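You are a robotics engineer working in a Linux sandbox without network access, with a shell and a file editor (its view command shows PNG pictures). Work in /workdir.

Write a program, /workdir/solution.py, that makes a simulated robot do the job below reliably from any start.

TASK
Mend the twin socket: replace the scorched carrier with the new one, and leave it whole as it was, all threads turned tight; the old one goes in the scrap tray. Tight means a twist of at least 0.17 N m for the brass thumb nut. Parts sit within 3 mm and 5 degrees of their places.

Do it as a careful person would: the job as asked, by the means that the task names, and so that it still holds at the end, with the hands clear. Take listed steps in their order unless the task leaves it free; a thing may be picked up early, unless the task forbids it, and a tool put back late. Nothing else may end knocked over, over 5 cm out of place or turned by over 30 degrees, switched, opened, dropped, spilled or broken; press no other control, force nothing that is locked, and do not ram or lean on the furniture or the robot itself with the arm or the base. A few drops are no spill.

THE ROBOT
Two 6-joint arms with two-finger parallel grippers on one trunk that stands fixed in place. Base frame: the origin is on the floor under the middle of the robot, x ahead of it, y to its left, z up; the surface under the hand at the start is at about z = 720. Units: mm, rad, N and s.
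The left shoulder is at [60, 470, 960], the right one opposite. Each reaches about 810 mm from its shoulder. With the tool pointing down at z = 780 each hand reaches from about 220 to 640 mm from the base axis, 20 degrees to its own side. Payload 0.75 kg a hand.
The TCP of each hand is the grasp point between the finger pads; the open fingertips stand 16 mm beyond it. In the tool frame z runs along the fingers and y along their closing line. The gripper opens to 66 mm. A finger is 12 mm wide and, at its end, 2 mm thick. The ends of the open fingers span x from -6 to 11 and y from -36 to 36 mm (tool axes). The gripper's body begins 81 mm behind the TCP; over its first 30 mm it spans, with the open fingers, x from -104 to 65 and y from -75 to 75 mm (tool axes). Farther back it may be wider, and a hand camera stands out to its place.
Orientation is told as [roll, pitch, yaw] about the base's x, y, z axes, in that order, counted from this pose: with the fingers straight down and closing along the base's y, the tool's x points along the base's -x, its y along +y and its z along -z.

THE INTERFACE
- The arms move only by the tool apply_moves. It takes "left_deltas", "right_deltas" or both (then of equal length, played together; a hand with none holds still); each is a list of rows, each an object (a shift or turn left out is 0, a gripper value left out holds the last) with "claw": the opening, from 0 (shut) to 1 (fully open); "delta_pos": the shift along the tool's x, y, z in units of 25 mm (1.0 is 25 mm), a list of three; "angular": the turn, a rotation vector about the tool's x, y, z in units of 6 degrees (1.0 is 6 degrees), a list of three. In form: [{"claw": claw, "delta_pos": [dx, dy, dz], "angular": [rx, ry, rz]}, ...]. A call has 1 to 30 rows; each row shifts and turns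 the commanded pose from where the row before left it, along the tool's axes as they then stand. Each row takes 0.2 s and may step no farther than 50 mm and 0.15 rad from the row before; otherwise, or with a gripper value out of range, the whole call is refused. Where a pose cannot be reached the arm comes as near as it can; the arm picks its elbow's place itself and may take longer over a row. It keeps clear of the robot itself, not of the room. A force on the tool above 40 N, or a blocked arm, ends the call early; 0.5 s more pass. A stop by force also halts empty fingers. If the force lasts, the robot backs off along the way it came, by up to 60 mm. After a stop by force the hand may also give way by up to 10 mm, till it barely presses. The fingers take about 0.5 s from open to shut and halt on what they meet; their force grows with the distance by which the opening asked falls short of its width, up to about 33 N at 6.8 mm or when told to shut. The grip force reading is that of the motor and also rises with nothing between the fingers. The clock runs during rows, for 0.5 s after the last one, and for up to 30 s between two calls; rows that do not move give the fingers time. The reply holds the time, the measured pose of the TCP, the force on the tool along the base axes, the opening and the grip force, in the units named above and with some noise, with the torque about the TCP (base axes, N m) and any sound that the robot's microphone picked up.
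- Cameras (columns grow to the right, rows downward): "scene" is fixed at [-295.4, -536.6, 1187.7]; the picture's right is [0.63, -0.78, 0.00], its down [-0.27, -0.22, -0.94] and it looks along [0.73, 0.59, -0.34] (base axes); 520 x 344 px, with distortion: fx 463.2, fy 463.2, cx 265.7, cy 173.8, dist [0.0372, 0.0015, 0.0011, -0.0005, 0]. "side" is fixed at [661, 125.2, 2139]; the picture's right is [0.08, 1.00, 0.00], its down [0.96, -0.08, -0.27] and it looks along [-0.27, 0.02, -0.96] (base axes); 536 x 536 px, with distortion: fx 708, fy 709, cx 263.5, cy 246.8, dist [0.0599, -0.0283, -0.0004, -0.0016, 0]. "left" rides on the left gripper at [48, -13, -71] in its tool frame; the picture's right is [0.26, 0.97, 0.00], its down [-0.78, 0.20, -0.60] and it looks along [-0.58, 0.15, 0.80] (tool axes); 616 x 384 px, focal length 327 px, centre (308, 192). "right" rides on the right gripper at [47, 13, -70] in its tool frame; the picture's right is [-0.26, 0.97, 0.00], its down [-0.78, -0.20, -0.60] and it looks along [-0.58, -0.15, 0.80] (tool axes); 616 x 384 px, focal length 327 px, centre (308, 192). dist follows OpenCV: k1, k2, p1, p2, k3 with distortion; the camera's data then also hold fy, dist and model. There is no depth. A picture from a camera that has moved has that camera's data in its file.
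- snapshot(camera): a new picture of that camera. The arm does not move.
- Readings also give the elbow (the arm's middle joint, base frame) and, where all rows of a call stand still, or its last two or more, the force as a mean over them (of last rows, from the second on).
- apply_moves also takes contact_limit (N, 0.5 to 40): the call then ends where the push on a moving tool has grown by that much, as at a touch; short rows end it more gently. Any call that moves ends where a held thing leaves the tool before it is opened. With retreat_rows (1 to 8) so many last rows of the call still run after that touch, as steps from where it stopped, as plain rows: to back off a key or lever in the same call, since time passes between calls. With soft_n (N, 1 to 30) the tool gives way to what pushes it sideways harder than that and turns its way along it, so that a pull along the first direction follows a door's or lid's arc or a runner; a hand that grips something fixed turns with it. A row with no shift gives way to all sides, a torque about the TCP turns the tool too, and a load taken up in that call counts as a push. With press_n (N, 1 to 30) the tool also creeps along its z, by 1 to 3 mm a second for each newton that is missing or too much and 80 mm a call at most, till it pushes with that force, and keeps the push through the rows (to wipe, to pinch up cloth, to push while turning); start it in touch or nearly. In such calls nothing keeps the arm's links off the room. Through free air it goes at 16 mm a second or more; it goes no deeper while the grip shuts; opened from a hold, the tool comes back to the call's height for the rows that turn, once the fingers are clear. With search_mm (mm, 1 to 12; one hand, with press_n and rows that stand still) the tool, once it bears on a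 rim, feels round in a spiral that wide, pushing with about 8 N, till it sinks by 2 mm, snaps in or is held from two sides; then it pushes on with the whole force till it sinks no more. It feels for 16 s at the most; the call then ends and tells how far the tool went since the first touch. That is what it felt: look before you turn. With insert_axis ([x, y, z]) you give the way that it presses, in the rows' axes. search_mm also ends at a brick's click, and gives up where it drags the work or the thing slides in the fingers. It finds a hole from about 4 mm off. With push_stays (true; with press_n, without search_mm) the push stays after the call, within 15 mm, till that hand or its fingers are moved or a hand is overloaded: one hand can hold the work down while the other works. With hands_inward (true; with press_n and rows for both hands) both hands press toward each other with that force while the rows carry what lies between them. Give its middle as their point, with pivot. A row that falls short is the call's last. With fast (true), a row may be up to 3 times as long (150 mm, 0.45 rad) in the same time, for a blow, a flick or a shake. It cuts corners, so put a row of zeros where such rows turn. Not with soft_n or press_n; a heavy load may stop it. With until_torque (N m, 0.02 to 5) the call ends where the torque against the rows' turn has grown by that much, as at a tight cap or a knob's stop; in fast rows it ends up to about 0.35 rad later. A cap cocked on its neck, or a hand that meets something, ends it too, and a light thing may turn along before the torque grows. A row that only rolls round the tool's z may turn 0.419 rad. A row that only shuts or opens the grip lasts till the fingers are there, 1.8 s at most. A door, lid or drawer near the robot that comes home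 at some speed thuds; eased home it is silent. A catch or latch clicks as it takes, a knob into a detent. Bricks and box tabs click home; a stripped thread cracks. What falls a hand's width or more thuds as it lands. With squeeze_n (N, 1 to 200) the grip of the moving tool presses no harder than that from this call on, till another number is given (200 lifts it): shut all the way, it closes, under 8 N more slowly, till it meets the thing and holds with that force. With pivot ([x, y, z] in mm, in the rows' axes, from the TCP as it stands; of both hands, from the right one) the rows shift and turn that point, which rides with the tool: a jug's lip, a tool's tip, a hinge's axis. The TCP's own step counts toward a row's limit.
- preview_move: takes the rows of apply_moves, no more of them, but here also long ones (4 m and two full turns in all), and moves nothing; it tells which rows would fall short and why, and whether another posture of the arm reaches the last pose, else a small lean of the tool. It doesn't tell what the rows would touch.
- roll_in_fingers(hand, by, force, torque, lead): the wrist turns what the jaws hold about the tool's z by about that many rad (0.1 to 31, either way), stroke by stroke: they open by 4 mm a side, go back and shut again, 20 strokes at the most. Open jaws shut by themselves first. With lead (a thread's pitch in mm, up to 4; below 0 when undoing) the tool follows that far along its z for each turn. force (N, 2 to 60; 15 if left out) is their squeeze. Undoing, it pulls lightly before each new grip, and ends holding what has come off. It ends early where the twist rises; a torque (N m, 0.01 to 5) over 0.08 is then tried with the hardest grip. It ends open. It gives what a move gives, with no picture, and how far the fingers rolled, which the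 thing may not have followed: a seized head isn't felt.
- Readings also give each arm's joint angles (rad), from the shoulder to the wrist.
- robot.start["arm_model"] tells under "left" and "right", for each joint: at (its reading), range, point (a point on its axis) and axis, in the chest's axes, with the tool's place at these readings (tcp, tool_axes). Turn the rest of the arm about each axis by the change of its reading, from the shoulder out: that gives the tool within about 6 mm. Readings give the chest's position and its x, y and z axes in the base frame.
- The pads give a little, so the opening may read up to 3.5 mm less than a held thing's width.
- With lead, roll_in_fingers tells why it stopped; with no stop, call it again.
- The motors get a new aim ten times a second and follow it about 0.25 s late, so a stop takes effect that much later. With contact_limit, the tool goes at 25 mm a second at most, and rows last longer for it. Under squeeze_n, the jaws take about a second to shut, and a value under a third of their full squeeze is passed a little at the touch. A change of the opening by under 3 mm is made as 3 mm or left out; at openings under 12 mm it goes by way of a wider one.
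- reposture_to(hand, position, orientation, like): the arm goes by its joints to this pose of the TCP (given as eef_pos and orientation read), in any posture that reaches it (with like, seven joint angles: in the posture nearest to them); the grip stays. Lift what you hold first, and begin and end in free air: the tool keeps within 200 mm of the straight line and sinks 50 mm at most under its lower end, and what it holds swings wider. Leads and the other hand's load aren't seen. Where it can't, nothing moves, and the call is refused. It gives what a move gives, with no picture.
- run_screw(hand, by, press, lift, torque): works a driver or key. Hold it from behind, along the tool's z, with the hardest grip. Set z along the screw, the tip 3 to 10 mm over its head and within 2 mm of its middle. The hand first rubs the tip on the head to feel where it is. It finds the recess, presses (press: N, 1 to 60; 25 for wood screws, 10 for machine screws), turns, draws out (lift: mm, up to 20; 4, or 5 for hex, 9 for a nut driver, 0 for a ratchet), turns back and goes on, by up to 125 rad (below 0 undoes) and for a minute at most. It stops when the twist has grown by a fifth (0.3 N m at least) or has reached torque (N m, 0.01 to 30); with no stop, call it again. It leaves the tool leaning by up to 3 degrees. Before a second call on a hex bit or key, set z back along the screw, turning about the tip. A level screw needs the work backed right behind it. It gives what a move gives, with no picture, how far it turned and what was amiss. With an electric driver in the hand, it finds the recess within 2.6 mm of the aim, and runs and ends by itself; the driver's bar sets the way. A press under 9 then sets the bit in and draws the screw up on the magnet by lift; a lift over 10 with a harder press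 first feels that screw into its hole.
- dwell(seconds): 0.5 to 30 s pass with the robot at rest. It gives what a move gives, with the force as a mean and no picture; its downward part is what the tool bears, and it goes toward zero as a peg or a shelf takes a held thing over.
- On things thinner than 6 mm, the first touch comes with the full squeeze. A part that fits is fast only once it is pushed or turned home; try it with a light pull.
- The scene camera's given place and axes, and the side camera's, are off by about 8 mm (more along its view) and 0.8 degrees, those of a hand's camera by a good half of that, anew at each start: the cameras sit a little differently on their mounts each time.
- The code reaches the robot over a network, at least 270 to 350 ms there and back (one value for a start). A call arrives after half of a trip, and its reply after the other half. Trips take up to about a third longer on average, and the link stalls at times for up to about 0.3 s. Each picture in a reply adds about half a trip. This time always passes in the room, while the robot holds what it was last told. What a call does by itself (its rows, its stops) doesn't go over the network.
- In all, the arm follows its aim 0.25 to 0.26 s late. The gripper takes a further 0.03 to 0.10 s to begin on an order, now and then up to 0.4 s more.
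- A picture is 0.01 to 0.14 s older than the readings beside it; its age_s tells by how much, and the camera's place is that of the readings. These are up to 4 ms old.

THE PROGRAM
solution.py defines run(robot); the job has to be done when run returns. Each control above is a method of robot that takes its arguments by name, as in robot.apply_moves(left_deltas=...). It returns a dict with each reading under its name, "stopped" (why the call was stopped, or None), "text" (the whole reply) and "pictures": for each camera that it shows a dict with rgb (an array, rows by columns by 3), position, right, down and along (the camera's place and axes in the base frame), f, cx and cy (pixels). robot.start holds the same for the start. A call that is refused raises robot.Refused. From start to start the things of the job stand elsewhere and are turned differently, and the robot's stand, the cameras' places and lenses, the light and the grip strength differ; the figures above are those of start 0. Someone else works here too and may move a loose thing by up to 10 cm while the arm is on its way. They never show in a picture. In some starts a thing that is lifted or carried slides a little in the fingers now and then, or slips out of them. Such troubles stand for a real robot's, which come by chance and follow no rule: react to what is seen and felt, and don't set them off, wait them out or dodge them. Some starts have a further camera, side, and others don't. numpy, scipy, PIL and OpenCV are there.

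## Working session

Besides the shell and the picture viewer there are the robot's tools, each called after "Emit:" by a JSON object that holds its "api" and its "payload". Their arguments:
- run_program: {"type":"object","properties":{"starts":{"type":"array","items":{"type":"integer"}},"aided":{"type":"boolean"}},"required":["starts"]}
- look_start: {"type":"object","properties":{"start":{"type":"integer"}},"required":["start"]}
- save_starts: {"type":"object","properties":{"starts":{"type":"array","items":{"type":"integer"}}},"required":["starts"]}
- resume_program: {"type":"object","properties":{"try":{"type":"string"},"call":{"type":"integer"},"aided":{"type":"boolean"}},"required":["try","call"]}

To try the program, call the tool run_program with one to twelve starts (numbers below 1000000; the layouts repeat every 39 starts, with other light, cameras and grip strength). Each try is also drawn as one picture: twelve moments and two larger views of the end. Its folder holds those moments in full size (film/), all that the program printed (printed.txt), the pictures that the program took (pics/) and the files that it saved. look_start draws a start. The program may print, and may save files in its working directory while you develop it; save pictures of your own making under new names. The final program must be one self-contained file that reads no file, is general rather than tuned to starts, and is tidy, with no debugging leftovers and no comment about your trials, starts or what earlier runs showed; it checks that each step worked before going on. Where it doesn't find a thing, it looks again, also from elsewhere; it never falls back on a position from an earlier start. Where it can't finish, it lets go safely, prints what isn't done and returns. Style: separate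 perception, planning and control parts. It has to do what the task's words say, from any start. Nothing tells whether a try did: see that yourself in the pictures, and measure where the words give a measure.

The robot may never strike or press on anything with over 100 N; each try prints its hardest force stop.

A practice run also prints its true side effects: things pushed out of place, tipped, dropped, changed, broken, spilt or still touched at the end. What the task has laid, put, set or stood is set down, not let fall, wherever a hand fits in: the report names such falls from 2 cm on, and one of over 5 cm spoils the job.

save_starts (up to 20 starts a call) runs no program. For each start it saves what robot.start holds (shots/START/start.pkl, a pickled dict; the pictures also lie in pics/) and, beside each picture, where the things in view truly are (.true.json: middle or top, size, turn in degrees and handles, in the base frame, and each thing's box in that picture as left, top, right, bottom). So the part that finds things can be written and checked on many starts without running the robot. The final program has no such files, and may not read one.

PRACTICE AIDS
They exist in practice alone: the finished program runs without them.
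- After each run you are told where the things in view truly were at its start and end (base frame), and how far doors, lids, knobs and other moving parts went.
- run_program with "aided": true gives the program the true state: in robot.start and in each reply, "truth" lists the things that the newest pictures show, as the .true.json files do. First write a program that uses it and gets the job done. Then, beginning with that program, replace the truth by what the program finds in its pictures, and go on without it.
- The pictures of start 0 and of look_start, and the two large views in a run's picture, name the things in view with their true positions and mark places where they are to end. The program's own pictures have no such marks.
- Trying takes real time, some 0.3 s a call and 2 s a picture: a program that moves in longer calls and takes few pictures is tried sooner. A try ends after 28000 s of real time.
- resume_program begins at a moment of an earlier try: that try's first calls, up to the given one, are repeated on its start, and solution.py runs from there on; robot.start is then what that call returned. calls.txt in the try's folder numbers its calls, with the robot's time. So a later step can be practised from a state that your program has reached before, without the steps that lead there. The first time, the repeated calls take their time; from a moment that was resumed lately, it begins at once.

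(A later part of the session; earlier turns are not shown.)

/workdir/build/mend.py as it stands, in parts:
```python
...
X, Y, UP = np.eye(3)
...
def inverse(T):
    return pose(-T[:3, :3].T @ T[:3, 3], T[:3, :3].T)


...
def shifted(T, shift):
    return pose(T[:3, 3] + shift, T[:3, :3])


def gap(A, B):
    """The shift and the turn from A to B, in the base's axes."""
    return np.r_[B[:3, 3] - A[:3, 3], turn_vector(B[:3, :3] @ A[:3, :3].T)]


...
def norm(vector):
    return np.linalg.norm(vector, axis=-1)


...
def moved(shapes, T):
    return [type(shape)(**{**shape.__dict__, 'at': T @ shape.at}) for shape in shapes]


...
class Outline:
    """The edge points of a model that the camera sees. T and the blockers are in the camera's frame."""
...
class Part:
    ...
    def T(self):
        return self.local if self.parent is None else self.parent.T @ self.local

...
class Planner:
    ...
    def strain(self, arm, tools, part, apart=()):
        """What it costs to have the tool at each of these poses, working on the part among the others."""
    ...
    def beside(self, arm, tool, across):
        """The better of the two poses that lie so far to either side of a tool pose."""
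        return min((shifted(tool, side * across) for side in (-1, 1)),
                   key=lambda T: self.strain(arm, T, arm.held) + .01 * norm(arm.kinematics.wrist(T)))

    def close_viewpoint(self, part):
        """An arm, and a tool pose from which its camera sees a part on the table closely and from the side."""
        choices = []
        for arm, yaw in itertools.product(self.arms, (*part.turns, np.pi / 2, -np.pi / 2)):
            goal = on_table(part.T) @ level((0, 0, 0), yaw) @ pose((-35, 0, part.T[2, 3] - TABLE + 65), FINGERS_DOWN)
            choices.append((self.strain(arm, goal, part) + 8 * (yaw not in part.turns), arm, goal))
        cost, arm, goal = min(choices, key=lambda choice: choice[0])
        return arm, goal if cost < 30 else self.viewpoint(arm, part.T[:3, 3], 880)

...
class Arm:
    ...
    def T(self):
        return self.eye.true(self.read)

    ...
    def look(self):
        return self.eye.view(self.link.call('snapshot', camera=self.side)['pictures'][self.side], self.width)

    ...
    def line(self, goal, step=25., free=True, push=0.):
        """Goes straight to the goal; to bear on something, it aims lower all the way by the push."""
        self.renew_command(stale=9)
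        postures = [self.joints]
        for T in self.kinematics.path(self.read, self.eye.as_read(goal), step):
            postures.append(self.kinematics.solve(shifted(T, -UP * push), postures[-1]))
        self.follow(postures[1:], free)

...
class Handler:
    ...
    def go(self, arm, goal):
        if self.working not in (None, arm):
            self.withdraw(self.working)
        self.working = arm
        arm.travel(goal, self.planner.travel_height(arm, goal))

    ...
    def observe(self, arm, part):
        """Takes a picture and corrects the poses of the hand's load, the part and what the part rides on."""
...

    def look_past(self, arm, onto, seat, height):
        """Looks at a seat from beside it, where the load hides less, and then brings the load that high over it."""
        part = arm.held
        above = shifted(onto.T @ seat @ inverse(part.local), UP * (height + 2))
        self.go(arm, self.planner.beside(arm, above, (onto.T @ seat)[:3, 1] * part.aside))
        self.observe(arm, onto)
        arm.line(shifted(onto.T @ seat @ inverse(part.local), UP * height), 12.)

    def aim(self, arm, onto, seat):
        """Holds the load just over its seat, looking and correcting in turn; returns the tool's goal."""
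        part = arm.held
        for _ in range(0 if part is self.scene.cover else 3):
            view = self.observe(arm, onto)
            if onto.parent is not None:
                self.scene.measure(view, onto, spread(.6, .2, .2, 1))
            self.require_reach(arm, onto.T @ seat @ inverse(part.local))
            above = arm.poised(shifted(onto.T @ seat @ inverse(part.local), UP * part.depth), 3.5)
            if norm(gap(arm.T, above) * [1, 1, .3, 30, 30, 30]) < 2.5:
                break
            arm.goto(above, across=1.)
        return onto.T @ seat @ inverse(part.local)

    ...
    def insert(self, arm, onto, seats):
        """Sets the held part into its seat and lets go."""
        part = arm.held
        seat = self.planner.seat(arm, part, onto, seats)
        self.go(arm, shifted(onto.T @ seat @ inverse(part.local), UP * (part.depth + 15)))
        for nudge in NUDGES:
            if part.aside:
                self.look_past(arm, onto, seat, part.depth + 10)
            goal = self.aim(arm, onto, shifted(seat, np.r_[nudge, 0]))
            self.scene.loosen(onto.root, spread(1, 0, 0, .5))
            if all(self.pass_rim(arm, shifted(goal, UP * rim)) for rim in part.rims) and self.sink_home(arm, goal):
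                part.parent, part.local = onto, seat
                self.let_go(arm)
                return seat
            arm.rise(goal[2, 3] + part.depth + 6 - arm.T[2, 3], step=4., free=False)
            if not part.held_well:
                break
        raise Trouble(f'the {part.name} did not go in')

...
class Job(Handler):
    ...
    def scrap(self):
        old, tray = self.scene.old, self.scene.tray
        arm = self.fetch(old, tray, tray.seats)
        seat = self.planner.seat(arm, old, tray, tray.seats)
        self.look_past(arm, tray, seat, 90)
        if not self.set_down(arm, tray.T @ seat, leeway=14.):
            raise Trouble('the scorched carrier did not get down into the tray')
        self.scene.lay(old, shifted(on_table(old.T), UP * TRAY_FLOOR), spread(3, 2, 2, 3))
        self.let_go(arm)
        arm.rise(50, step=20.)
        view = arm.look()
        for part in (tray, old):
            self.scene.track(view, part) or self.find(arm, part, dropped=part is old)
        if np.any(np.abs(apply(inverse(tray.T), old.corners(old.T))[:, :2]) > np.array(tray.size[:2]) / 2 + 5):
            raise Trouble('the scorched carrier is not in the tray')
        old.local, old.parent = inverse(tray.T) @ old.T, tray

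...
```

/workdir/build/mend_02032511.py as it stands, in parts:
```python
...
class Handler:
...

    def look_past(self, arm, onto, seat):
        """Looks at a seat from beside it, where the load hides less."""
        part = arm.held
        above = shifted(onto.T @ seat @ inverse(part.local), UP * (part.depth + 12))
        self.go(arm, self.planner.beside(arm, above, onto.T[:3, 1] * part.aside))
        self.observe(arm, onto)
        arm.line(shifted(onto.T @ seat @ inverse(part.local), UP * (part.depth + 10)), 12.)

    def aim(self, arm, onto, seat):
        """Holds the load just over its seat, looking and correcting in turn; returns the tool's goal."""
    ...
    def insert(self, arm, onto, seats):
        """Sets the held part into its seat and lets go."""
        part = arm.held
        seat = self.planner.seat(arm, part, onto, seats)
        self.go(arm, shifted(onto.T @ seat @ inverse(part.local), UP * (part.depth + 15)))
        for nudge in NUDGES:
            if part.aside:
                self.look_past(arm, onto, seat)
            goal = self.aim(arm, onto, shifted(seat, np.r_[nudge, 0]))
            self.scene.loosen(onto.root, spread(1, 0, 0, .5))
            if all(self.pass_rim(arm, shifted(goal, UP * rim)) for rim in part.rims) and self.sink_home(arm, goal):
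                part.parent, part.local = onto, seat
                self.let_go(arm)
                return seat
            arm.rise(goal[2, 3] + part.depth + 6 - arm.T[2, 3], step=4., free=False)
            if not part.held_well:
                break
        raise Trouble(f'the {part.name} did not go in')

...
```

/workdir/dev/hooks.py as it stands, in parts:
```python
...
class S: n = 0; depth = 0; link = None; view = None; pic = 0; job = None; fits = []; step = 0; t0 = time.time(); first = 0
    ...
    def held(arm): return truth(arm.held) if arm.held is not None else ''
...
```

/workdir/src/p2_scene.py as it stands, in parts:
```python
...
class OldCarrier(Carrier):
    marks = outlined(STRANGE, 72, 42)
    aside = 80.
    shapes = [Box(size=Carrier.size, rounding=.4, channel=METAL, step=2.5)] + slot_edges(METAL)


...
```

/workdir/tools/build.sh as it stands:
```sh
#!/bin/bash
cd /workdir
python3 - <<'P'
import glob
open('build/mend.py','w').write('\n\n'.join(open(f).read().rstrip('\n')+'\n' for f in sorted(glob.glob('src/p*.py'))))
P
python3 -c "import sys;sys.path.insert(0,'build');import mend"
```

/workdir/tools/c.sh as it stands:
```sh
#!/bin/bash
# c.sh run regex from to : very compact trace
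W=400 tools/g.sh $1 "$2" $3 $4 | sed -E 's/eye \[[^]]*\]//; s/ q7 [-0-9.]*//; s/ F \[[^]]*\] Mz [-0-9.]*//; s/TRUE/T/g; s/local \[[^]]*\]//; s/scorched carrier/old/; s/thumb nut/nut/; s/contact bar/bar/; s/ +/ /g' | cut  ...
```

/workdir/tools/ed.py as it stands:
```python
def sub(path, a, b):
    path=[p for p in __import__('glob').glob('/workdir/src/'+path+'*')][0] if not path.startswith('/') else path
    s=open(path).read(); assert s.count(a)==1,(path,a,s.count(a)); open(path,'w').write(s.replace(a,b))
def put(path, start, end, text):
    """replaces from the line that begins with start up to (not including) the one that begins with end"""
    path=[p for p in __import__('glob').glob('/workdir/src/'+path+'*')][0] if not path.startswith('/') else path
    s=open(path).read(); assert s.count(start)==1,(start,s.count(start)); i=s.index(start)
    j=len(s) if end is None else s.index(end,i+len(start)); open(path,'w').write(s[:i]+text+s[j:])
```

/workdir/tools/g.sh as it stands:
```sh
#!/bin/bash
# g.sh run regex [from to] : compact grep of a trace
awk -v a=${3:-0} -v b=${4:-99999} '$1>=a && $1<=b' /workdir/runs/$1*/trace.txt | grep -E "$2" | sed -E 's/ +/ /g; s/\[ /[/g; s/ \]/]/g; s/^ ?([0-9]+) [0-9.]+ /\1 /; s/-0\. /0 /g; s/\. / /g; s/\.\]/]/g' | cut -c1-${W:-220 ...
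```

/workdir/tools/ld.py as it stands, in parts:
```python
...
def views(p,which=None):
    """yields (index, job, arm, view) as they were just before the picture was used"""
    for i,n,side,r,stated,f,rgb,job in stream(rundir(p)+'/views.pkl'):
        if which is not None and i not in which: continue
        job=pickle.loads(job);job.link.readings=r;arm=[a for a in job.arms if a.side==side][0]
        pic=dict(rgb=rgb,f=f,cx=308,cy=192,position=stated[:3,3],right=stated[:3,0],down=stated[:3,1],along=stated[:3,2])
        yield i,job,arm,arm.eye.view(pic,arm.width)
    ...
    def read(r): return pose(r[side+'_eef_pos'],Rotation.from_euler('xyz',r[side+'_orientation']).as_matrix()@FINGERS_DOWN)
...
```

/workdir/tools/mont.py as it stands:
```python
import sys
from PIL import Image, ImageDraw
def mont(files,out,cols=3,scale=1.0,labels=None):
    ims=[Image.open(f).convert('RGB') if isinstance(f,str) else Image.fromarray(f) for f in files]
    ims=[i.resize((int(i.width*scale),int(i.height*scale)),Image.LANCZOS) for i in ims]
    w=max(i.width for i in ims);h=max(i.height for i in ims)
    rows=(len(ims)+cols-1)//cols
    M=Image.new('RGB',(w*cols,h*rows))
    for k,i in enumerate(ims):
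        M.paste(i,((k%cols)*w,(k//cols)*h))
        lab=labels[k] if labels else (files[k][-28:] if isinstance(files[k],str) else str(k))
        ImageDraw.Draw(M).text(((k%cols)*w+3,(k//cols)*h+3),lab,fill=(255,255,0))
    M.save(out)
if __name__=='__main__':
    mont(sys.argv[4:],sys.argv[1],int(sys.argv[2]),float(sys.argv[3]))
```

```bash
cd /workdir; python3 tools/v.py 045_start208 "57 61 65 66 67 69" 3 .7; sed -n 262,276p src/p3_planning.py; cat tools/ld.py; cat tools/mk.sh; W=150 tools/c.sh 045_start208 STEP
```

```text
            preference += np.min([stretch(taker) for taker in {option[1] for option in onward}], axis=0).clip(0, worth)
        else:
            preference += np.clip((620 + part.size[0] / 2 - np.maximum(*self.distance.values())) / 10, 0, 3 + part.size[0] / 20)
        places, costs = self.free_places(part, preference)
        strain = self.strain(arm, places @ hold_on_table(part), part)
        if strain.min() >= OUT_OF_REACH:
            raise DeadEnd(f'there is no place to put the {part.name} down')
        places, costs = places[strain < OUT_OF_REACH], (costs + strain)[strain < OUT_OF_REACH]
        if onward:
            later = np.min([cost + self.strain(taker, places @ grasp, part) for cost, taker, grasp in onward], axis=0)
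            costs += (later - onward[0][0]).clip(0, worth)
        return places[costs.argmin()]

    def travel_height(self, arm, goal):
        """The tool's lowest height that takes the hand and its load over all on the way."""
import sys,pickle,glob,time
sys.path.insert(0,'/workdir/dev');sys.path.insert(0,'/workdir/tools')
import hooks
M=hooks.load('/workdir/build/mend.py');globals().update({k:v for k,v in vars(M).items() if not k.startswith('__')})
from mont import mont
np.set_printoptions(precision=1,suppress=True,linewidth=220)
def rundir(p): return sorted(glob.glob('/workdir/runs/%s*'%p))[-1]
def stream(path):
    with open(path,'rb') as f:
        while True:
            try: yield pickle.load(f)
            except EOFError: return
def log(p): return list(stream(rundir(p)+'/log.pkl'))
def views(p,which=None):
    """yields (index, job, arm, view) as they were just before the picture was used"""
    for i,n,side,r,stated,f,rgb,job in stream(rundir(p)+'/views.pkl'):
        if which is not None and i not in which: continue
        job=pickle.loads(job);job.link.readings=r;arm=[a for a in job.arms if a.side==side][0]
        pic=dict(rgb=rgb,f=f,cx=308,cy=192,position=stated[:3,3],right=stated[:3,0],down=stated[:3,1],along=stated[:3,2])
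        yield i,job,arm,arm.eye.view(pic,arm.width)
def draw(v,fits,scale=1.5,label=''):
    im=cv2.resize(v.rgb.astype(np.uint8),None,fx=scale,fy=scale,interpolation=cv2.INTER_CUBIC)
    for f in fits:
        label+=' %.2f'%f.share
        if not f.count: continue
        for uv,h in zip(v.project(apply(f.T,f.outline.points)),f.hit):
            x,y=((uv+.5)*scale).astype(int);im[max(y,0):max(y+2,0),max(x,0):max(x+2,0)]=(0,200,255) if h>.4 else (255,0,255)
    cv2.putText(im,label,(4,18),0,.6,(255,255,0),2)
    return im
def commands(L,side,K,cmd=None):
    """per call: commanded joints of each row, joints read before and after"""
    out=[];q=None
    def read(r): return pose(r[side+'_eef_pos'],Rotation.from_euler('xyz',r[side+'_orientation']).as_matrix()@FINGERS_DOWN)
    for n,c,k,r in L:
        if 'time_s' not in r: continue
        qa=K.solve(read(r),np.array(r[side+'_joint angles'])[K.JOINTS]);rows=[];q=qa if q is None else q
        if c=='reposture_to' and k['hand']==side: cmd=pose(k['position'],Rotation.from_euler('xyz',k['orientation']).as_matrix()@FINGERS_DOWN);rows=[K.solve(cmd,qa)]
        elif c=='apply_moves' and side+'_deltas' in k and cmd is not None:
            qq=q
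            for row in k[side+'_deltas']:
                cmd=nudged(cmd,np.r_[np.array(row.get('delta_pos',[0,0,0]))*25,np.array(row.get('angular',[0,0,0]))*np.radians(6)]);qq=K.solve(cmd,qq);rows.append(qq)
            if r['stopped']: cmd=read(r)
        if rows: out.append((n,np.array(rows),q,qa,r,k))
        q=qa
    return out
from scipy.spatial import cKDTree
def calibrate(build,par,free,data,iters=4,psd=1.5):
    """data: dicts with V, prior, doubt, blockers"""
    par=dict(par);p0=dict(par)
    for it in range(iters):
        for d in data:
            Md=build(par)
            f=locate(d['V'],Md,d['prior'],d['doubt'],d.get('blockers',()),swell=.3)
            d['T']=f.T;d['fit']=f
        if not free: break
        H=np.eye(len(free))/psd**2;g=-np.array([par[k]-p0[k] for k in free])/psd**2
        for d in data:
            V=d['V'];O=Outline(V,build(par),d['T'],d.get('blockers',()))
            if len(O.points)<10: continue
            at,cl=O.peaks(V,6);like=cl*np.exp(-.5*(at/(3.5 if it<iters-2 else 1.3))**2);j=like.argmax(1);w=like.max(1)*O.weight;a=at[np.arange(len(j)),j]
            def shift(p,T):
                Q=Outline(V,build(p),T,(),margin=-50);t=cKDTree(np.c_[Q.uv,Q.shape*1e3,Q.normal*20]);dist,i=t.query(np.c_[O.uv,O.shape*1e3,O.normal*20])
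                return np.where(dist<15,((Q.uv[i]-O.uv)*Q.normal[i]).sum(1),0)
            J=[np.clip(shift({**par,k:par[k]+.05},d['T'])/.05,-8,8) for k in free]
            e=np.r_[[.05]*3,[5e-4]*3]
            Jp=[((V.project(apply(nudged(d['T'],np.eye(6)[k]*e[k]),O.points))-O.uv)*O.normal).sum(1)/e[k] for k in range(6)]
            Jb=[np.array([0,1,0,-1,0,1.])[O.channel],np.isin(O.channel,(YELLOW,METAL))*1.]
            A=np.array(J+Jp+Jb).T;Hh=(A.T*w)@A/2;gg=A.T@(w*a)/2;n=len(free);P=np.linalg.inv(d['doubt'])
            Hh[n:n+6,n:n+6]+=P;gg[n:n+6]-=P@offset(d['prior'],d['T']);Hh[-2:,-2:]+=np.eye(2)/.3**2;K=Hh[:n,n:]@np.linalg.inv(Hh[n:,n:])
            H+=Hh[:n,:n]-K@Hh[n:,:n];g+=gg[:n]-K@gg[n:]
        for k,dx in zip(free,np.linalg.solve(H,g)):par[k]+=dx
    if free: print({k:(round(float(par[k]),2),round(float(s),2)) for k,s in zip(free,np.sqrt(np.diag(np.linalg.inv(H))))})
    print('share',[round(d['fit'].share,2) for d in data])
    return par
def crop(v,fits,at,scale=3,size=400,label=''):
    c=v.project(at)*scale;im=np.pad(draw(v,fits,scale),((size,size),(size,size),(0,0)))
    x,y=np.clip(c+size//2,0,np.array(im.shape[1::-1])-size).astype(int);im=im[y:y+size,x:x+size].copy()
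    cv2.putText(im,label+' '.join(' %.2f'%f.share for f in fits),(4,18),0,.6,(255,255,0),2);return im
#!/bin/bash
# mk.sh [body]  : builds, freezes a version, writes the dev wrapper as solution.py
cd /workdir; tools/build.sh || exit 1
v=build/mend_$(date +%d%H%M%S).py; cp build/mend.py $v
body=${1:-"M.run(robot)"}
cat > solution.py <<P
import sys; sys.path.insert(0, '/workdir/dev')
from hooks import *
M = load('/workdir/$v'); install(M)
def run(robot):
    $body
    flush(); print('calls', S.n, 'pics', S.pic, 'real %.0f cpu %.0f' % (time.time() - S.t0, time.process_time()))
P
0 === STEP 0 call 0 real 1 cpu 1
30 === STEP 1 call 30 real 75 cpu 13
30 === STEP 2 call 30 real 75 cpu 13
124 === STEP 3 call 124 real 269 cpu 16
211 === STEP 4 call 211 real 446 cpu 20
247 === STEP 5 call 247 real 506 cpu 22
279 === STEP 6 call 279 real 567 cpu 27
323 === STEP 7 call 323 real 651 cpu 30
363 === STEP 8 call 363 real 717 cpu 34
402 === STEP 9 call 402 real 778 cpu 37
521 === STEP 10 call 521 real 1029 cpu 55
523 === STEP 11 call 523 real 1032 cpu 55
```

View /tmp/m.png

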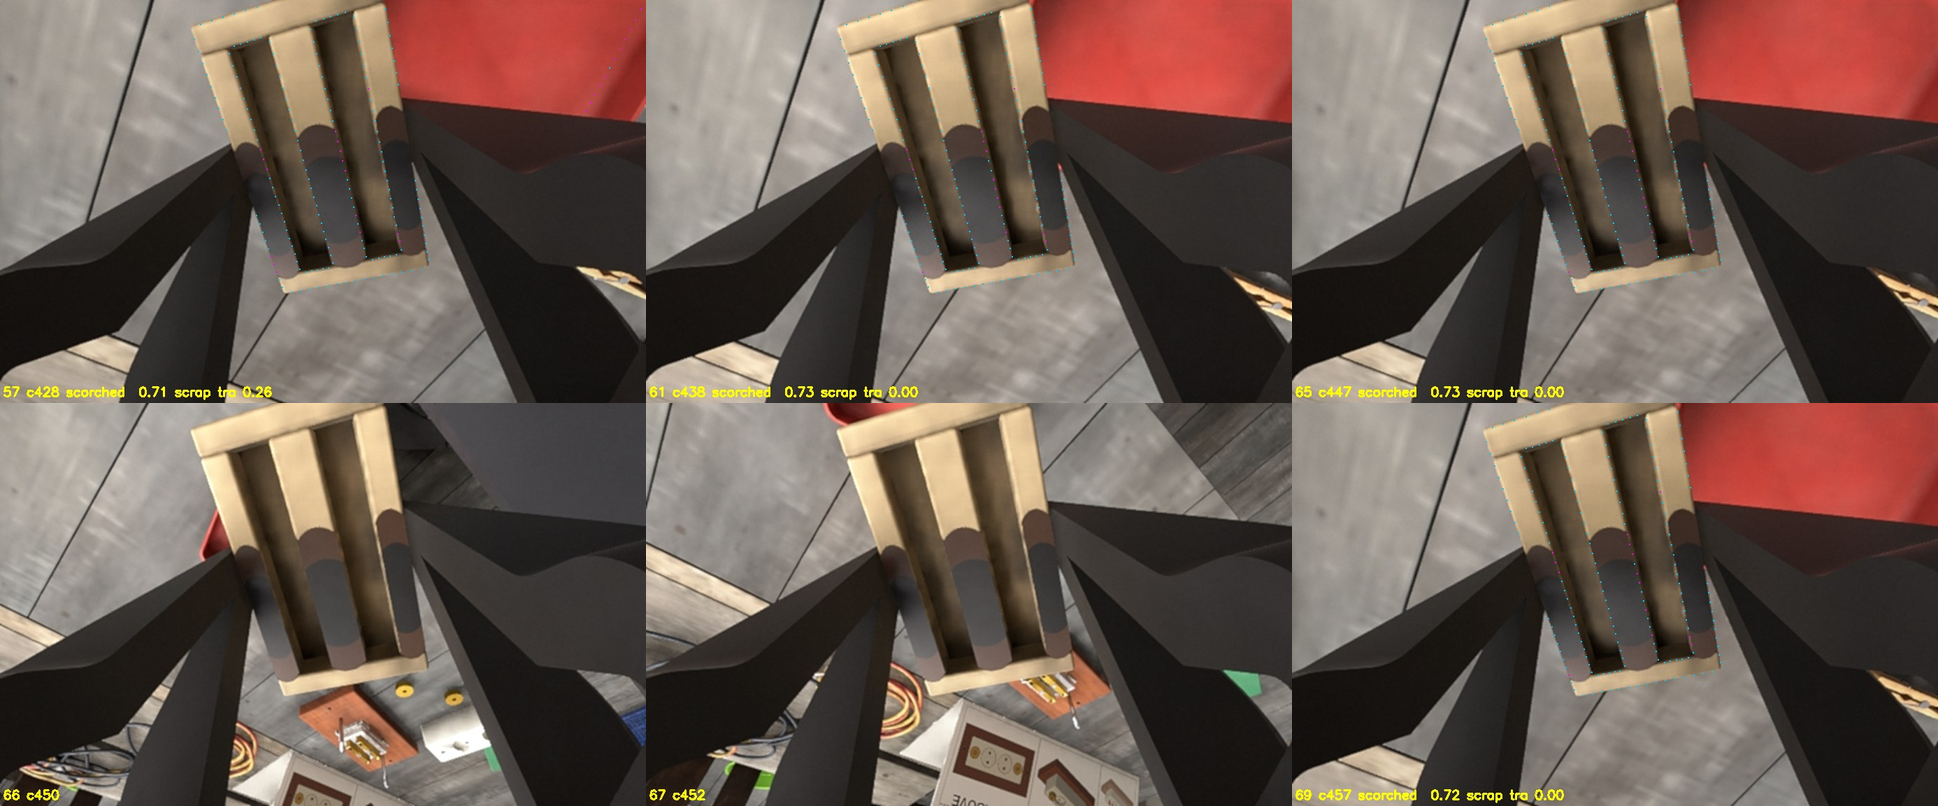

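```bash
cd /workdir; cat > /tmp/e.py <<'E'
exec(open('tools/ed.py').read())
sub('p2',"""    aside = 80.
""","")
sub('p3','''    def close_viewpoint(self, part):''','''    def clearest(self, arm, view, part, tool):
        """Of the poses round a tool pose, the one from which the camera sees most of a part past the fingers and their load."""
        load, steps = moved(arm.held.shapes, arm.eye.mount @ arm.held.local), range(-120, 121, 40)

        def cost(T):
            seen = Outline(view, part.shapes, arm.eye.mount @ inverse(T) @ part.T, load, margin=20)
            return 2 * self.strain(arm, T, arm.held) + norm(gap(tool, T)) / 10 - len(seen.points)
        return min((shifted(tool, shift) for shift in itertools.product(steps, steps, (0, 60, 120))), key=cost)

    def close_viewpoint(self, part):''')
put('p5','    def look_past(','    def aim(','''    def look_past(self, arm, onto, seat):
        """Looks at a seat from beside it, where the load hides less, and then brings the load over it."""
        part = arm.held
        above = shifted(onto.T @ seat @ inverse(part.local), UP * (part.depth + 12))
        self.go(arm, self.planner.beside(arm, above, (onto.T @ seat)[:3, 1] * part.aside))
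        self.observe(arm, onto)
        arm.line(shifted(onto.T @ seat @ inverse(part.local), UP * (part.depth + 10)), 12.)

''')
sub('p5','self.look_past(arm, onto, seat, part.depth + 10)','self.look_past(arm, onto, seat)')
sub('p5','''        self.look_past(arm, tray, seat, 90)
''','''        above = shifted(seat, UP * 90)
        self.go(arm, self.planner.clearest(arm, arm.look(), tray, tray.T @ above @ inverse(old.local)))
        self.observe(arm, tray)
        self.go(arm, tray.T @ above @ inverse(old.local))
''')
E
python3 /tmp/e.py; tools/build.sh; cat > /tmp/t.py <<'E'
exec(open('tools/ld.py').read())
for s in range(200,212):
    for i,job,arm,v in views('045_start%d'%s, range(45,90)):
        sc=job.scene
        if arm.held is sc.old and not any(b.parent is sc.old for b in sc.bars) and arm.T[2,3]>800:
            seat=job.planner.seat(arm,sc.old,sc.tray,sc.tray.seats)
            tool=sc.tray.T@shifted(seat,UP*90)@inverse(sc.old.local)
            t=time.time();T=job.planner.clearest(arm,v,sc.tray,tool)
            O=Outline(v,sc.tray.shapes,arm.eye.mount@inverse(T)@sc.tray.T,moved(sc.old.shapes,arm.eye.mount@sc.old.local))
            print(s,i,gap(tool,T)[:3],len(O.points),'strain %.1f %.1f'%(job.planner.strain(arm,T,sc.old),job.planner.strain(arm,tool,sc.old)),np.linalg.eigvalsh(O.normal.T@O.normal),'%.2f'%(time.time()-t))
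            break
E
python3 /tmp/t.py
```

```text
200 62 [-120. -120.    0.] 75 strain 0.1 0.0 [21.3 53.7] 0.18
201 58 [ 40. 120.  60.] 81 strain 0.1 0.0 [36. 45.] 0.17
202 78 [-120. -120.    0.] 68 strain 0.0 0.0 [23.4 44.6] 0.18
203 56 [0. 0. 0.] 60 strain 0.6 0.6 [27.8 32.2] 0.19
204 63 [-40. -80.   0.] 67 strain 0.0 0.0 [30.7 36.3] 0.18
205 58 [ 40. -40.   0.] 61 strain 5.6 0.5 [15.3 45.7] 0.19
206 60 [-120.   40.  120.] 67 strain 0.1 0.0 [29.2 37.8] 0.19
207 67 [40. 40.  0.] 60 strain 2.9 4.2 [20.3 39.7] 0.20
208 57 [-120.  -80.   60.] 82 strain 0.0 0.0 [34. 48.] 0.21
209 64 [-120.  120.  120.] 87 strain 0.0 0.0 [23.1 63.9] 0.20
210 57 [-40. -40.   0.] 64 strain 0.0 0.0 [24.7 39.3] 0.20
211 60 [-120.   40.    0.] 60 strain 0.0 0.0 [17.4 42.6] 0.20
```

```bash
cd /workdir; for s in 208 201 206 205; do W=150 tools/c.sh 045_start$s "STEP 9"; done; sed -n 1,200p dev/hooks.py | grep -n "def auto" -A22; ls runs | tail -3
```

```text
402 === STEP 9 call 402 real 778 cpu 37
424 === STEP 9 call 424 real 889 cpu 38
425 === STEP 9 call 425 real 831 cpu 38
380 === STEP 9 call 380 real 783 cpu 37
188:def auto(M, robot, cases):
189-    """practice only: cases = [(path, call, last)]; picks the one whose call has the time of robot.start"""
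190-    for path, call, last in cases:
191-        with open('/workdir/runs/' + path.split('/')[0] + '/log.pkl', 'rb') as f:
192-            t = None
193-            while True:
194-                n, c, k, r = pickle.load(f); t = r.get('time_s', t)
195-                if n == call: break
196-        if abs(t - robot.start['time_s']) < 1.5: return resume(M, robot, path, last)
197-    print('no case at', robot.start['time_s'])
045_start209
045_start210
045_start211
```

```bash
cd /workdir; W=170 tools/c.sh 045_start202 "." 360 420 | head -70
```

```text
360 stir [0.7 1 3.1 0.2 -0.4 -0.7] Fz 12 T [388, 184, 754] y-72 t2 e T [389, 184, 757] y-7
361 rise 9 l at [385.2 187.5 771.4] w 41.8 T [387, 185, 762] y-72 t2 err [-2.6 6.3 -2.5] 1.0
361 >look_past left socket [0 0 20] 16.00
362 rise 58 l at [385.5 186.8 830.3] w 41.8 T [387, 185, 820] y-72 t2 err [-2.2 5.6 -1.7] 1.2
365 travel 4 h 829 left [0.6 0.1 -0.2] posture [476.8 1.2 -0.2] l at [344.3 170.7 778.7] w 41.8
366 look 44 l at [344.3 170.7 778.7] w 41.8
366 measure new carrier ok 0.88/184 d [0 -0.2 0.1 1.7 1 -0.3] T [346, 168, 769] y-71 t2 err [-2.4 6.5 -2.2] 0.4
366 track socket ok 0.78/96 d [0.6 0.1 0 0 0 -0.2] T [389, 184, 757] y-71 t0 err [-2.8 6.2 0.1] 0.5
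367 >aim left socket [0 1 20]
368 look 45 l at [387.1 184.6 777.2] w 41.8
368 measure new carrier ok 0.87/184 d [0 -0.1 0.7 1.6 0.2 -0.4] T [389, 183, 767] y-71 t1 err [-2.7 5.6 -0.9] 0.3
368 track socket ok 0.84/85 d [0 -0.1 0 0 0 -0.1] T [389, 184, 757] y-71 t0 err [-2.7 6.2 0.1] 0.4
368 >require_reach left [386.2 185.8 759.7]
368 >pass_rim left [386.2 185.8 765.7]
373 settle 4 left [0 0.3 1 7 4.2 -1.6]
374 dip [-1.2 0 4.4 -0.1 0.5 0.1] Fz 7 T [388, 183, 754] y-71 t1 e
375 stir [0.2 0.4 4.1 0.3 -0.3 -0.5] Fz 12 T [387, 184, 754] y-72 t1 e T [389, 184, 757] y-7
376 stir [0.1 1.3 3.9 0.2 -0.5 -0.8] Fz 10 T [387, 184, 754] y-72 t1 e T [389, 185, 757] y-7
376 >sink_home left [386.2 185.8 759.7]
378 lower 2 left [0.1 -0.5 3.7 -1.8 -0.6 3.1] l at [385 184.8 763.4] w 41.8 T [387, 183, 754] y-72 t1 err [-2.8 5.9 -1.7] 0.8
379 stir [0.1 1.1 3.6 0.3 -0.2 -0.3] Fz 8 T [387, 184, 754] y-71 t1 e T [389, 184, 757] y-7
380 stir [0.6 1.7 3.5 0.5 -0.5 -0.7] Fz 14 T [386, 184, 754] y-72 t2 e T [389, 185, 757] y-7
381 rise 9 l at [384.1 186.5 770.4] w 41.8 T [386, 185, 761] y-72 t2 err [-2.7 5.7 -1.7] 0.9
381 >look_past left socket [0 0 20] 16.00
382 rise 58 l at [384.7 185.3 828.1] w 41.8 T [386, 184, 819] y-72 t2 err [-2.2 5.4 -2] 0.9
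385 travel 4 h 828 left [-0.3 0.4 0.8] posture [479.7 1.2 -0.2] l at [344.9 170.8 776.9] w 41.8
386 look 46 l at [344.9 170.8 776.9] w 41.8
386 measure new carrier ok 0.88/184 d [-0.3 -0.3 0.4 1.9 1 -0.4] T [347, 169, 768] y-71 t1 err [-2.6 5.9 -1.9] 0.4
386 track socket ok 0.78/96 d [0.8 0.3 0 0 0 -0.2] T [389, 185, 757] y-71 t0 err [-3.2 5.8 0.1] 0.2
387 >aim left socket [0 -1 20]
388 look 47 l at [387 185.2 774.9] w 41.8
388 measure new carrier ok 0.87/184 d [0.1 -0.2 0.1 1.9 0.2 -0.4] T [389, 184, 766] y-71 t1 err [-2.7 5.5 -1.7] 0.2
388 track socket ok 0.75/94 d [0.3 -0.1 0 0 0 0.1] T [389, 185, 757] y-71 t0 err [-3.3 6.2 0.1] 0.4
388 >require_reach left [387.3 187.1 759.1]
390 settle 1 left [-0.3 0.4 0.6 -0.9 0.4 3]
391 look 48 l at [388.7 185.6 768.1] w 41.8
391 measure new carrier ok 0.90/184 d [-0.6 -0.5 -0.2 1.8 -0.3 -0.3] T [391, 185, 759] y-71 t1 err [-2.5 4.4 -1.7] 0.3
391 track socket ok 0.91/87 d [-0.3 -0.1 0 0 0 -0.1] T [389, 185, 757] y-71 t0 err [-3.2 5.9 0.1] 0.2
391 >require_reach left [387 187.5 759.3]
391 >pass_rim left [387 187.5 765.3]
397 settle 6 left [0 0.4 -0.4 -1.3 3.5 2.1]
398 dip [0.4 0.6 4.2 -0.1 -0.3 -0.1] Fz 7 T [388, 187, 754] y-71 t1 e
399 stir [1.4 0.8 1.8 0.1 -0.4 -0] Fz 6 T [388, 187, 752] y-70 t5 e T [389, 185, 757] y-7
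399 >sink_home left [387 187.5 759.3]
400 lower 1 left [0.2 -0.6 1.4 -2.4 1.1 2.8] l at [386.1 187.8 760.7] w 41.5 T [388, 187, 752] y-70 t5 err [-2.2 4.7 -2] -0.6
401 stir [1.2 0.9 1.4 0.1 -0.4 -0.2] Fz 12 T [388, 187, 752] y-71 t5 e T [389, 185, 757] y-7
402 stir [1.2 0.6 1.3 0.1 -0.4 -0.2] Fz 11 T [388, 187, 752] y-71 t5 e T [389, 185, 757] y-7
402 >let_go left
404 grip 57.0 l at [386.3 188.1 760.4] w 56.5
405 rise 28 l at [385.1 189 789.2] w 56.5 
406 look 49 l at [385.1 189 789.2] w 56.5
406 track socket ok 0.71/327 d [1.5 -0.1 0 0 0 -0] T [389, 185, 757] y-71 t0 err [-3.6 7.4 0.1] 0.2
406 >check_seated left View new carrier ..
406 measure new carrier ok 0.93/200 d [0.8 -0.1 1.1 -0.4 -4.3 0.4] T [388, 187, 752] y-71 t5 err [-2.6 5.6 -2.3] 0.6
406 !!! TROUBLE the new carrier is not right in its seat
406 >recover
406 >fit new carrier socket ([0 0 20],[0 0 20])
406 >fetch new carrier socket ([0 0 20],[0 0 20])
406 >stand_up new carrier
406 plan grasp (0.02,left,[0 0 21.2]) lean 0
406 plan grasp (0.01,left,[0 0 21.2]) lean 0
406 >reach_for left new carrier [0 0 21.2]
407 rise 48 l at [386 187.8 837.8] w 56.5 
409 travel 3 h 837 left [0.7 -0.1 -1] posture [448.2 1 -0.4] l at [384.9 191.7 811.4] w 56.5
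410 grip 56.00000000000001 l at [384.7 191.9 811.1] w 56.5
411 look 50 l at [384.7 191.9 811.1] w 56.5
411 track socket ok 0.77/336 d [0 -0.1 0 0 0 0] T [389, 185, 757] y-71 t0 err [-3.5 7.5 0.1] 0.2
413 settle 1 left [1 -0.2 -0.5 2.3 1.8 1.3]
414 look 51 l at [384.7 191.9 780.9] w 56.5
414 track socket ok 0.74/329 d [0 0 0 0 0 0] T [389, 185, 757] y-71 t0 err [-3.4 7.5 0.1] 0.2
```

```bash
cd /workdir; tools/mk.sh "auto(M, robot, [('045_start208/ck09',402,10),('045_start201/ck09',424,10),('045_start206/ck09',425,10),('045_start205/ck09',380,10)])"; W=190 tools/c.sh 045_start202 "track socket|measure new|>pass_rim|dip|stir|TROUBLE|>fit|let_go" 300 480 | head -70; grep -n "err" dev/hooks.py | head
```

```text
318 measure new carrier ok 0.84/184 d [0 0 0.4 0.5 0.6 -0.1] T [344, 386, 745] y-21 t8 err [-0.6 3.5 -0.4] 0.5
326 measure new carrier ok 0.89/183 d [0.1 -0.3 -0.5 0.6 0.1 -0] T [343, 172, 767] y-71 t1 err [0.1 3.3 -0.3] 0.4
326 track socket ok 0.78/98 d [-1.2 -0.6 0 0 0 0.9] T [390, 183, 757] y-71 t0 err [-3.6 6.7 0.1] 1.2
328 measure new carrier ok 0.88/183 d [-0.1 -0.5 -0.1 0.3 0.3 -0.1] T [390, 182, 766] y-71 t1 err [-2.1 5.8 -1.1] 1.2
328 track socket ok 0.82/92 d [-0.1 -0.1 0 0 0 -0.4] T [390, 183, 757] y-71 t0 err [-3.5 6.6 0.1] 0.8
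328 >pass_rim left [387.1 186.1 767.1]
335 dip [0.1 1 4.3 0.7 0.1 -0.2] Fz 4 T [388, 183, 754] y-71 t1 e
336 stir [0.3 1.2 4 0.2 -0.1 -0.3] Fz 10 T [388, 183, 754] y-71 t1 e T [390, 183, 757] y-7
338 stir [0.3 1 3.9 0.2 -0.1 -0.3] Fz 9 T [388, 183, 754] y-71 t1 e T [390, 183, 757] y-7
339 stir [-0.2 0.7 3.5 0.2 -0.1 -0.7] Fz 10 T [388, 183, 754] y-72 t1 e T [390, 184, 757] y-7
345 measure new carrier ok 0.89/183 d [-0.4 -0.4 0.5 1 0.6 -0.2] T [347, 167, 770] y-71 t1 err [-2.3 6.1 -1.3] 0.7
345 track socket ok 0.81/97 d [0.2 -0.1 0 0 0 0] T [390, 184, 757] y-71 t0 err [-3.5 5.8 0.1] 0.8
347 measure new carrier ok 0.88/183 d [0.1 -0.2 -0.2 0.8 0.3 -0.3] T [388, 184, 767] y-71 t0 err [-2.3 5.8 -1.3] 0.6
347 track socket ok 0.87/68 d [-0.2 0 0 0 0 -0.2] T [390, 184, 757] y-71 t0 err [-3.4 5.6 0.1] 0.6
350 measure new carrier ok 0.88/183 d [0.3 -0.3 0.2 0.7 -0.2 -0.2] T [391, 182, 761] y-70 t0 err [-2.8 6.2 -1.7] -0.0
350 track socket ok 0.81/89 d [0 0 0 0 0 0] T [390, 184, 757] y-71 t0 err [-3.4 5.7 0.1] 0.7
350 >pass_rim left [387.3 186 766.5]
354 dip [0 0.2 4.6 -0.1 -0.1 0.1] Fz 7 T [389, 184, 755] y-71 t0 e
355 stir [0.2 0.7 4.2 0.2 -0.2 -0.5] Fz 9 T [388, 184, 754] y-71 t1 e T [390, 184, 757] y-7
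356 stir [0.5 1.7 3.9 0.2 -0.4 -0.7] Fz 14 T [387, 184, 754] y-72 t1 e T [389, 184, 757] y-7
359 stir [0.5 1.2 3.8 0.2 -0.4 -0.5] Fz 10 T [388, 184, 754] y-71 t1 e T [389, 184, 757] y-7
360 stir [0.7 1 3.1 0.2 -0.4 -0.7] Fz 12 T [388, 184, 754] y-72 t2 e T [389, 184, 757] y-7
366 measure new carrier ok 0.88/184 d [0 -0.2 0.1 1.7 1 -0.3] T [346, 168, 769] y-71 t2 err [-2.4 6.5 -2.2] 0.4
366 track socket ok 0.78/96 d [0.6 0.1 0 0 0 -0.2] T [389, 184, 757] y-71 t0 err [-2.8 6.2 0.1] 0.5
368 measure new carrier ok 0.87/184 d [0 -0.1 0.7 1.6 0.2 -0.4] T [389, 183, 767] y-71 t1 err [-2.7 5.6 -0.9] 0.3
368 track socket ok 0.84/85 d [0 -0.1 0 0 0 -0.1] T [389, 184, 757] y-71 t0 err [-2.7 6.2 0.1] 0.4
368 >pass_rim left [386.2 185.8 765.7]
374 dip [-1.2 0 4.4 -0.1 0.5 0.1] Fz 7 T [388, 183, 754] y-71 t1 e
375 stir [0.2 0.4 4.1 0.3 -0.3 -0.5] Fz 12 T [387, 184, 754] y-72 t1 e T [389, 184, 757] y-7
376 stir [0.1 1.3 3.9 0.2 -0.5 -0.8] Fz 10 T [387, 184, 754] y-72 t1 e T [389, 185, 757] y-7
379 stir [0.1 1.1 3.6 0.3 -0.2 -0.3] Fz 8 T [387, 184, 754] y-71 t1 e T [389, 184, 757] y-7
380 stir [0.6 1.7 3.5 0.5 -0.5 -0.7] Fz 14 T [386, 184, 754] y-72 t2 e T [389, 185, 757] y-7
386 measure new carrier ok 0.88/184 d [-0.3 -0.3 0.4 1.9 1 -0.4] T [347, 169, 768] y-71 t1 err [-2.6 5.9 -1.9] 0.4
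386 track socket ok 0.78/96 d [0.8 0.3 0 0 0 -0.2] T [389, 185, 757] y-71 t0 err [-3.2 5.8 0.1] 0.2
388 measure new carrier ok 0.87/184 d [0.1 -0.2 0.1 1.9 0.2 -0.4] T [389, 184, 766] y-71 t1 err [-2.7 5.5 -1.7] 0.2
388 track socket ok 0.75/94 d [0.3 -0.1 0 0 0 0.1] T [389, 185, 757] y-71 t0 err [-3.3 6.2 0.1] 0.4
391 measure new carrier ok 0.90/184 d [-0.6 -0.5 -0.2 1.8 -0.3 -0.3] T [391, 185, 759] y-71 t1 err [-2.5 4.4 -1.7] 0.3
391 track socket ok 0.91/87 d [-0.3 -0.1 0 0 0 -0.1] T [389, 185, 757] y-71 t0 err [-3.2 5.9 0.1] 0.2
391 >pass_rim left [387 187.5 765.3]
398 dip [0.4 0.6 4.2 -0.1 -0.3 -0.1] Fz 7 T [388, 187, 754] y-71 t1 e
399 stir [1.4 0.8 1.8 0.1 -0.4 -0] Fz 6 T [388, 187, 752] y-70 t5 e T [389, 185, 757] y-7
401 stir [1.2 0.9 1.4 0.1 -0.4 -0.2] Fz 12 T [388, 187, 752] y-71 t5 e T [389, 185, 757] y-7
402 stir [1.2 0.6 1.3 0.1 -0.4 -0.2] Fz 11 T [388, 187, 752] y-71 t5 e T [389, 185, 757] y-7
402 >let_go left
406 track socket ok 0.71/327 d [1.5 -0.1 0 0 0 -0] T [389, 185, 757] y-71 t0 err [-3.6 7.4 0.1] 0.2
406 measure new carrier ok 0.93/200 d [0.8 -0.1 1.1 -0.4 -4.3 0.4] T [388, 187, 752] y-71 t5 err [-2.6 5.6 -2.3] 0.6
406 !!! TROUBLE the new carrier is not right in its seat
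406 >fit new carrier socket ([0 0 20],[0 0 20])
411 track socket ok 0.77/336 d [0 -0.1 0 0 0 0] T [389, 185, 757] y-71 t0 err [-3.5 7.5 0.1] 0.2
414 track socket ok 0.74/329 d [0 0 0 0 0 0] T [389, 185, 757] y-71 t0 err [-3.4 7.5 0.1] 0.2
423 measure new carrier ok 0.78/188 d [-0.4 -0.5 -0.1 -0.4 0 -0.3] T [388, 188, 765] y-71 t5 err [-2.6 5.5 -2.4] 0.4
431 measure new carrier ok 0.88/189 d [1 -0.2 0.7 0.4 -0.9 -0.2] T [344, 174, 768] y-71 t1 err [-3.1 5.4 -1] 0.3
431 track socket ok 0.77/93 d [-0.9 0.7 0 0 0 0.3] T [389, 185, 757] y-71 t0 err [-3.8 6.4 0.1] 0.6
433 measure new carrier ok 0.85/188 d [-0.2 -0.2 0.2 0.3 0 -0.3] T [387, 185, 764] y-71 t0 err [-2.6 6.2 -0.2] 0.3
433 track socket ok 0.83/83 d [0 0 0 0 0 -0.1] T [389, 185, 757] y-71 t0 err [-3.9 6.4 0.1] 0.5
436 measure new carrier ok 0.85/188 d [0.4 -0.2 0 0.3 0 -0.1] T [389, 185, 758] y-71 t0 err [-3.4 5.9 -0.5] 0.4
436 track socket ok 0.72/90 d [0 0 0 0 0 -0] T [389, 185, 757] y-71 t0 err [-3.9 6.4 0.1] 0.4
436 >pass_rim left [385.1 190.4 766.6]
443 dip [0.3 0.6 5.1 0.5 -0.2 0] Fz 9 T [388, 185, 754] y-71 t0 e
444 stir [-0.3 0.2 4.7 0 -0.2 -0.1] Fz 12 T [388, 185, 754] y-71 t0 e T [389, 185, 757] y-7
445 stir [0.5 1 0.7 0 0 0.1] Fz 1 T [387, 186, 750] y-71 t3 e T [388, 185, 757] y-7
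446 >let_go left
450 track socket ok 0.84/292 d [0 0.9 0 0 0 0] T [387, 185, 757] y-71 t0 err [-2.7 6.1 0.1] 0.5
450 measure new carrier ok 0.92/195 d [-0.4 -0.1 -0.8 0 0.1 0.3] T [387, 185, 748] y-71 t0 err [-2.5 5.8 -0.2] 0.7
450 >fit bar new carrier ([0 -9.5 8])
21:    if part.attitude is not None or t['tilt'] > 30: return 'A%s TRUE %s y%d t%d err %s %.1f' % (part.attitude, [int(v) for v in t['centre']], t['yaw'], t['tilt'], c - t['centre'], dy)
22:    return 'TRUE %s y%d t%d err %s %.1f' % ([int(v) for v in t['centre']], t['yaw'], t['tilt'], c - t['centre'], dy)
```

Emit:
{"api": "resume_program", "payload": {"try": "045_start208", "call": 402, "aided": true}}

```text
start 208: the program ran to its end; ended at 814 s after 41 calls; force stops 0; side effects: none; picture: runs/046_start208/film.png
truly, at the start (base frame, mm): socket block middle [508.0, 183.0, 757.0], turned -102.0 degrees; new carrier middle [351.0, 457.0, 734.0], turned 84.0 degrees; socket cover middle [508.0, 183.0, 760.0], turned -102.0 degrees; contact bar middle [499.0, 185.0, 758.0], turned -102.0 degrees; brass thumb nut middle [520.0, 242.0, 786.0], turned -102.0 degrees; brass thumb nut middle [496.0, 124.0, 786.0], turned -102.0 degrees; scrap tray top [339.0, -128.0, 724.0], turned -76.0 degrees; scrap tray middle [339.0, -128.0, 734.0], turned -76.0 degrees; clothes peg middle [410.0, 30.0, 725.0], turned -85.0 degrees; spares board middle [376.0, 409.0, 723.0], turned -110.0 degrees; leaflet middle [725.0, 351.0, 853.0], turned -88.0 degrees; tape drawer middle [403.0, 331.0, 606.0], slid to 0.0 (shut 0.0, open 260.0); cream plug of the power strip middle [685.0, -35.0, 743.0], turned -139.0 degrees; tool drawer middle [403.0, -206.0, 606.0], slid to 0.0 (shut 0.0,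 open 260.0)
truly, at the end (base frame, mm): socket block middle [512.0, 175.0, 757.0], turned -100.0 degrees; new carrier middle [513.0, 174.0, 748.0], turned 80.0 degrees; socket cover middle [376.0, 282.0, 740.0], turned 170.0 degrees; contact bar middle [504.0, 176.0, 758.0], turned -100.0 degrees; contact bar middle [522.0, 173.0, 758.0], turned -100.0 degrees; brass thumb nut middle [365.0, 210.0, 726.0], turned -143.0 degrees; brass thumb nut middle [403.0, 144.0, 726.0], turned 118.0 degrees; scorched carrier middle [344.0, -129.0, 732.0], turned 43.0 degrees; scrap tray top [339.0, -128.0, 724.0], turned -76.0 degrees; spares board middle [376.0, 409.0, 723.0], turned -110.0 degrees; scrap tray middle [339.0, -128.0, 734.0], turned -76.0 degrees; tape drawer middle [403.0, 331.0, 606.0], slid to 0.0 (shut 0.0, open 260.0)
truly, parts that move: tape drawer slides from 0 (shut) to 260 (open) mm: 0 at the start, 0 to 0 on the way, 0 at the end; tool drawer slides from 0 (shut) to 260 (open) mm: 0 at the start, 0 to 0 on the way, 0 at the end
calls 443 pics 59 real 772 cpu 4
```

```bash
cd /workdir; W=170 tools/c.sh 046_start208 "track|TROUBLE|travel" | head -20; tools/mk.sh; cat tools/sum.py | head -60
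```

```text
404 travel 2 h 837 left [-0.6 1.6 0.1] posture [329.4 1.4 0.3] l at [280.6 421.3 999.9] w 14.2
405 travel 1 h 787 left [-0.5 0.6 0.4] posture [516.8 0.8 -2.8] r at [338.8 17.7 788] w 66.0
407 track old ok 0.79/198 d [0.5 0.3 0 0 0 0.8] 
411 track old ok 0.77/197 d [-0.1 0.1 0 0.1 0 0.1] T [342, 18, 728] y-101 t0 err [-3.5 3.6 0.5] 1.7
425 travel 2 h 785 left [0.2 -0.1 0] posture [384.9 1.3 -0.2] r at [232.3 -208.3 894] w 41.6
426 track scrap tray ok 0.93/75 d [0.7 2.8 0 0 0 0.7] T [339, -128, 734] y-76 t0 err [7.8 -0.9 0.1] 1.0
428 travel 2 h 779 left [-0.7 0.1 0.2] posture [504.7 1.4 -0.1] r at [350 -126.5 833.7] w 41.6
440 track scrap tray ok 0.89/57 d [0.5 0.7 0 0 0 -0] T [339, -128, 734] y-76 t0 err [7 -0.6 0.1] 1.0
440 track old ok 0.85/200 d [-0.4 1.1 -0.4 0.5 -0.4 -0.7] T [344, -129, 732] y43 t0 err [4.1 0.6 0.1] 1.2
442 travel 2 h 774 left [-0.4 0.3 -0.4] posture [329.9 1.4 0.3] l at [280.4 422.6 1000.4] w 14.2
443 travel 1 h 787 left [0.5 0.5 -0.5] posture [320.8 1.4 -0.2] r at [279.5 -423.6 1000.5] w 56.6
"""sum.py RUN : one line per start with the calls per step, and the troubles"""
import sys,glob,re
for d in sorted(glob.glob('/workdir/runs/%s*'%sys.argv[1]),key=lambda d:int(d.split('start')[-1])):
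    try: L=open(d+'/trace.txt').read().split('\n')
    except: continue
    steps=[(int(l.split()[0]),l.split()[4]) for l in L if '=== STEP' in l]; last=[l for l in L if l.strip()][-1].split()
    ends=[s[0] for s in steps[1:]]+[int(last[0])]
    print(d.split('_')[-1],' '.join('%s:%d'%(s[1],e-s[0]) for s,e in zip(steps,ends)),'| calls',last[0],'t',last[1])
    st=None;out=[]
    for l in L:
        if '=== STEP' in l: st=l.split()[4]
        if 'TROUBLE' in l: out.append('[%s c%s] %s'%(st,l.split()[0],re.sub(r'stopped in row \d+ \(\w+ hand\): |the |; the commanded.*','',l.split('TROUBLE')[1].strip())[:48]))
    if out: print('   ','; '.join(out[:int(sys.argv[2]) if len(sys.argv)>2 else 8]))
    for l in open(d+'/printed.txt').read().split('\n'):
        if l.startswith('Cannot') or 'Error' in l: print('    ',l.split('Not done')[0][:150])
```

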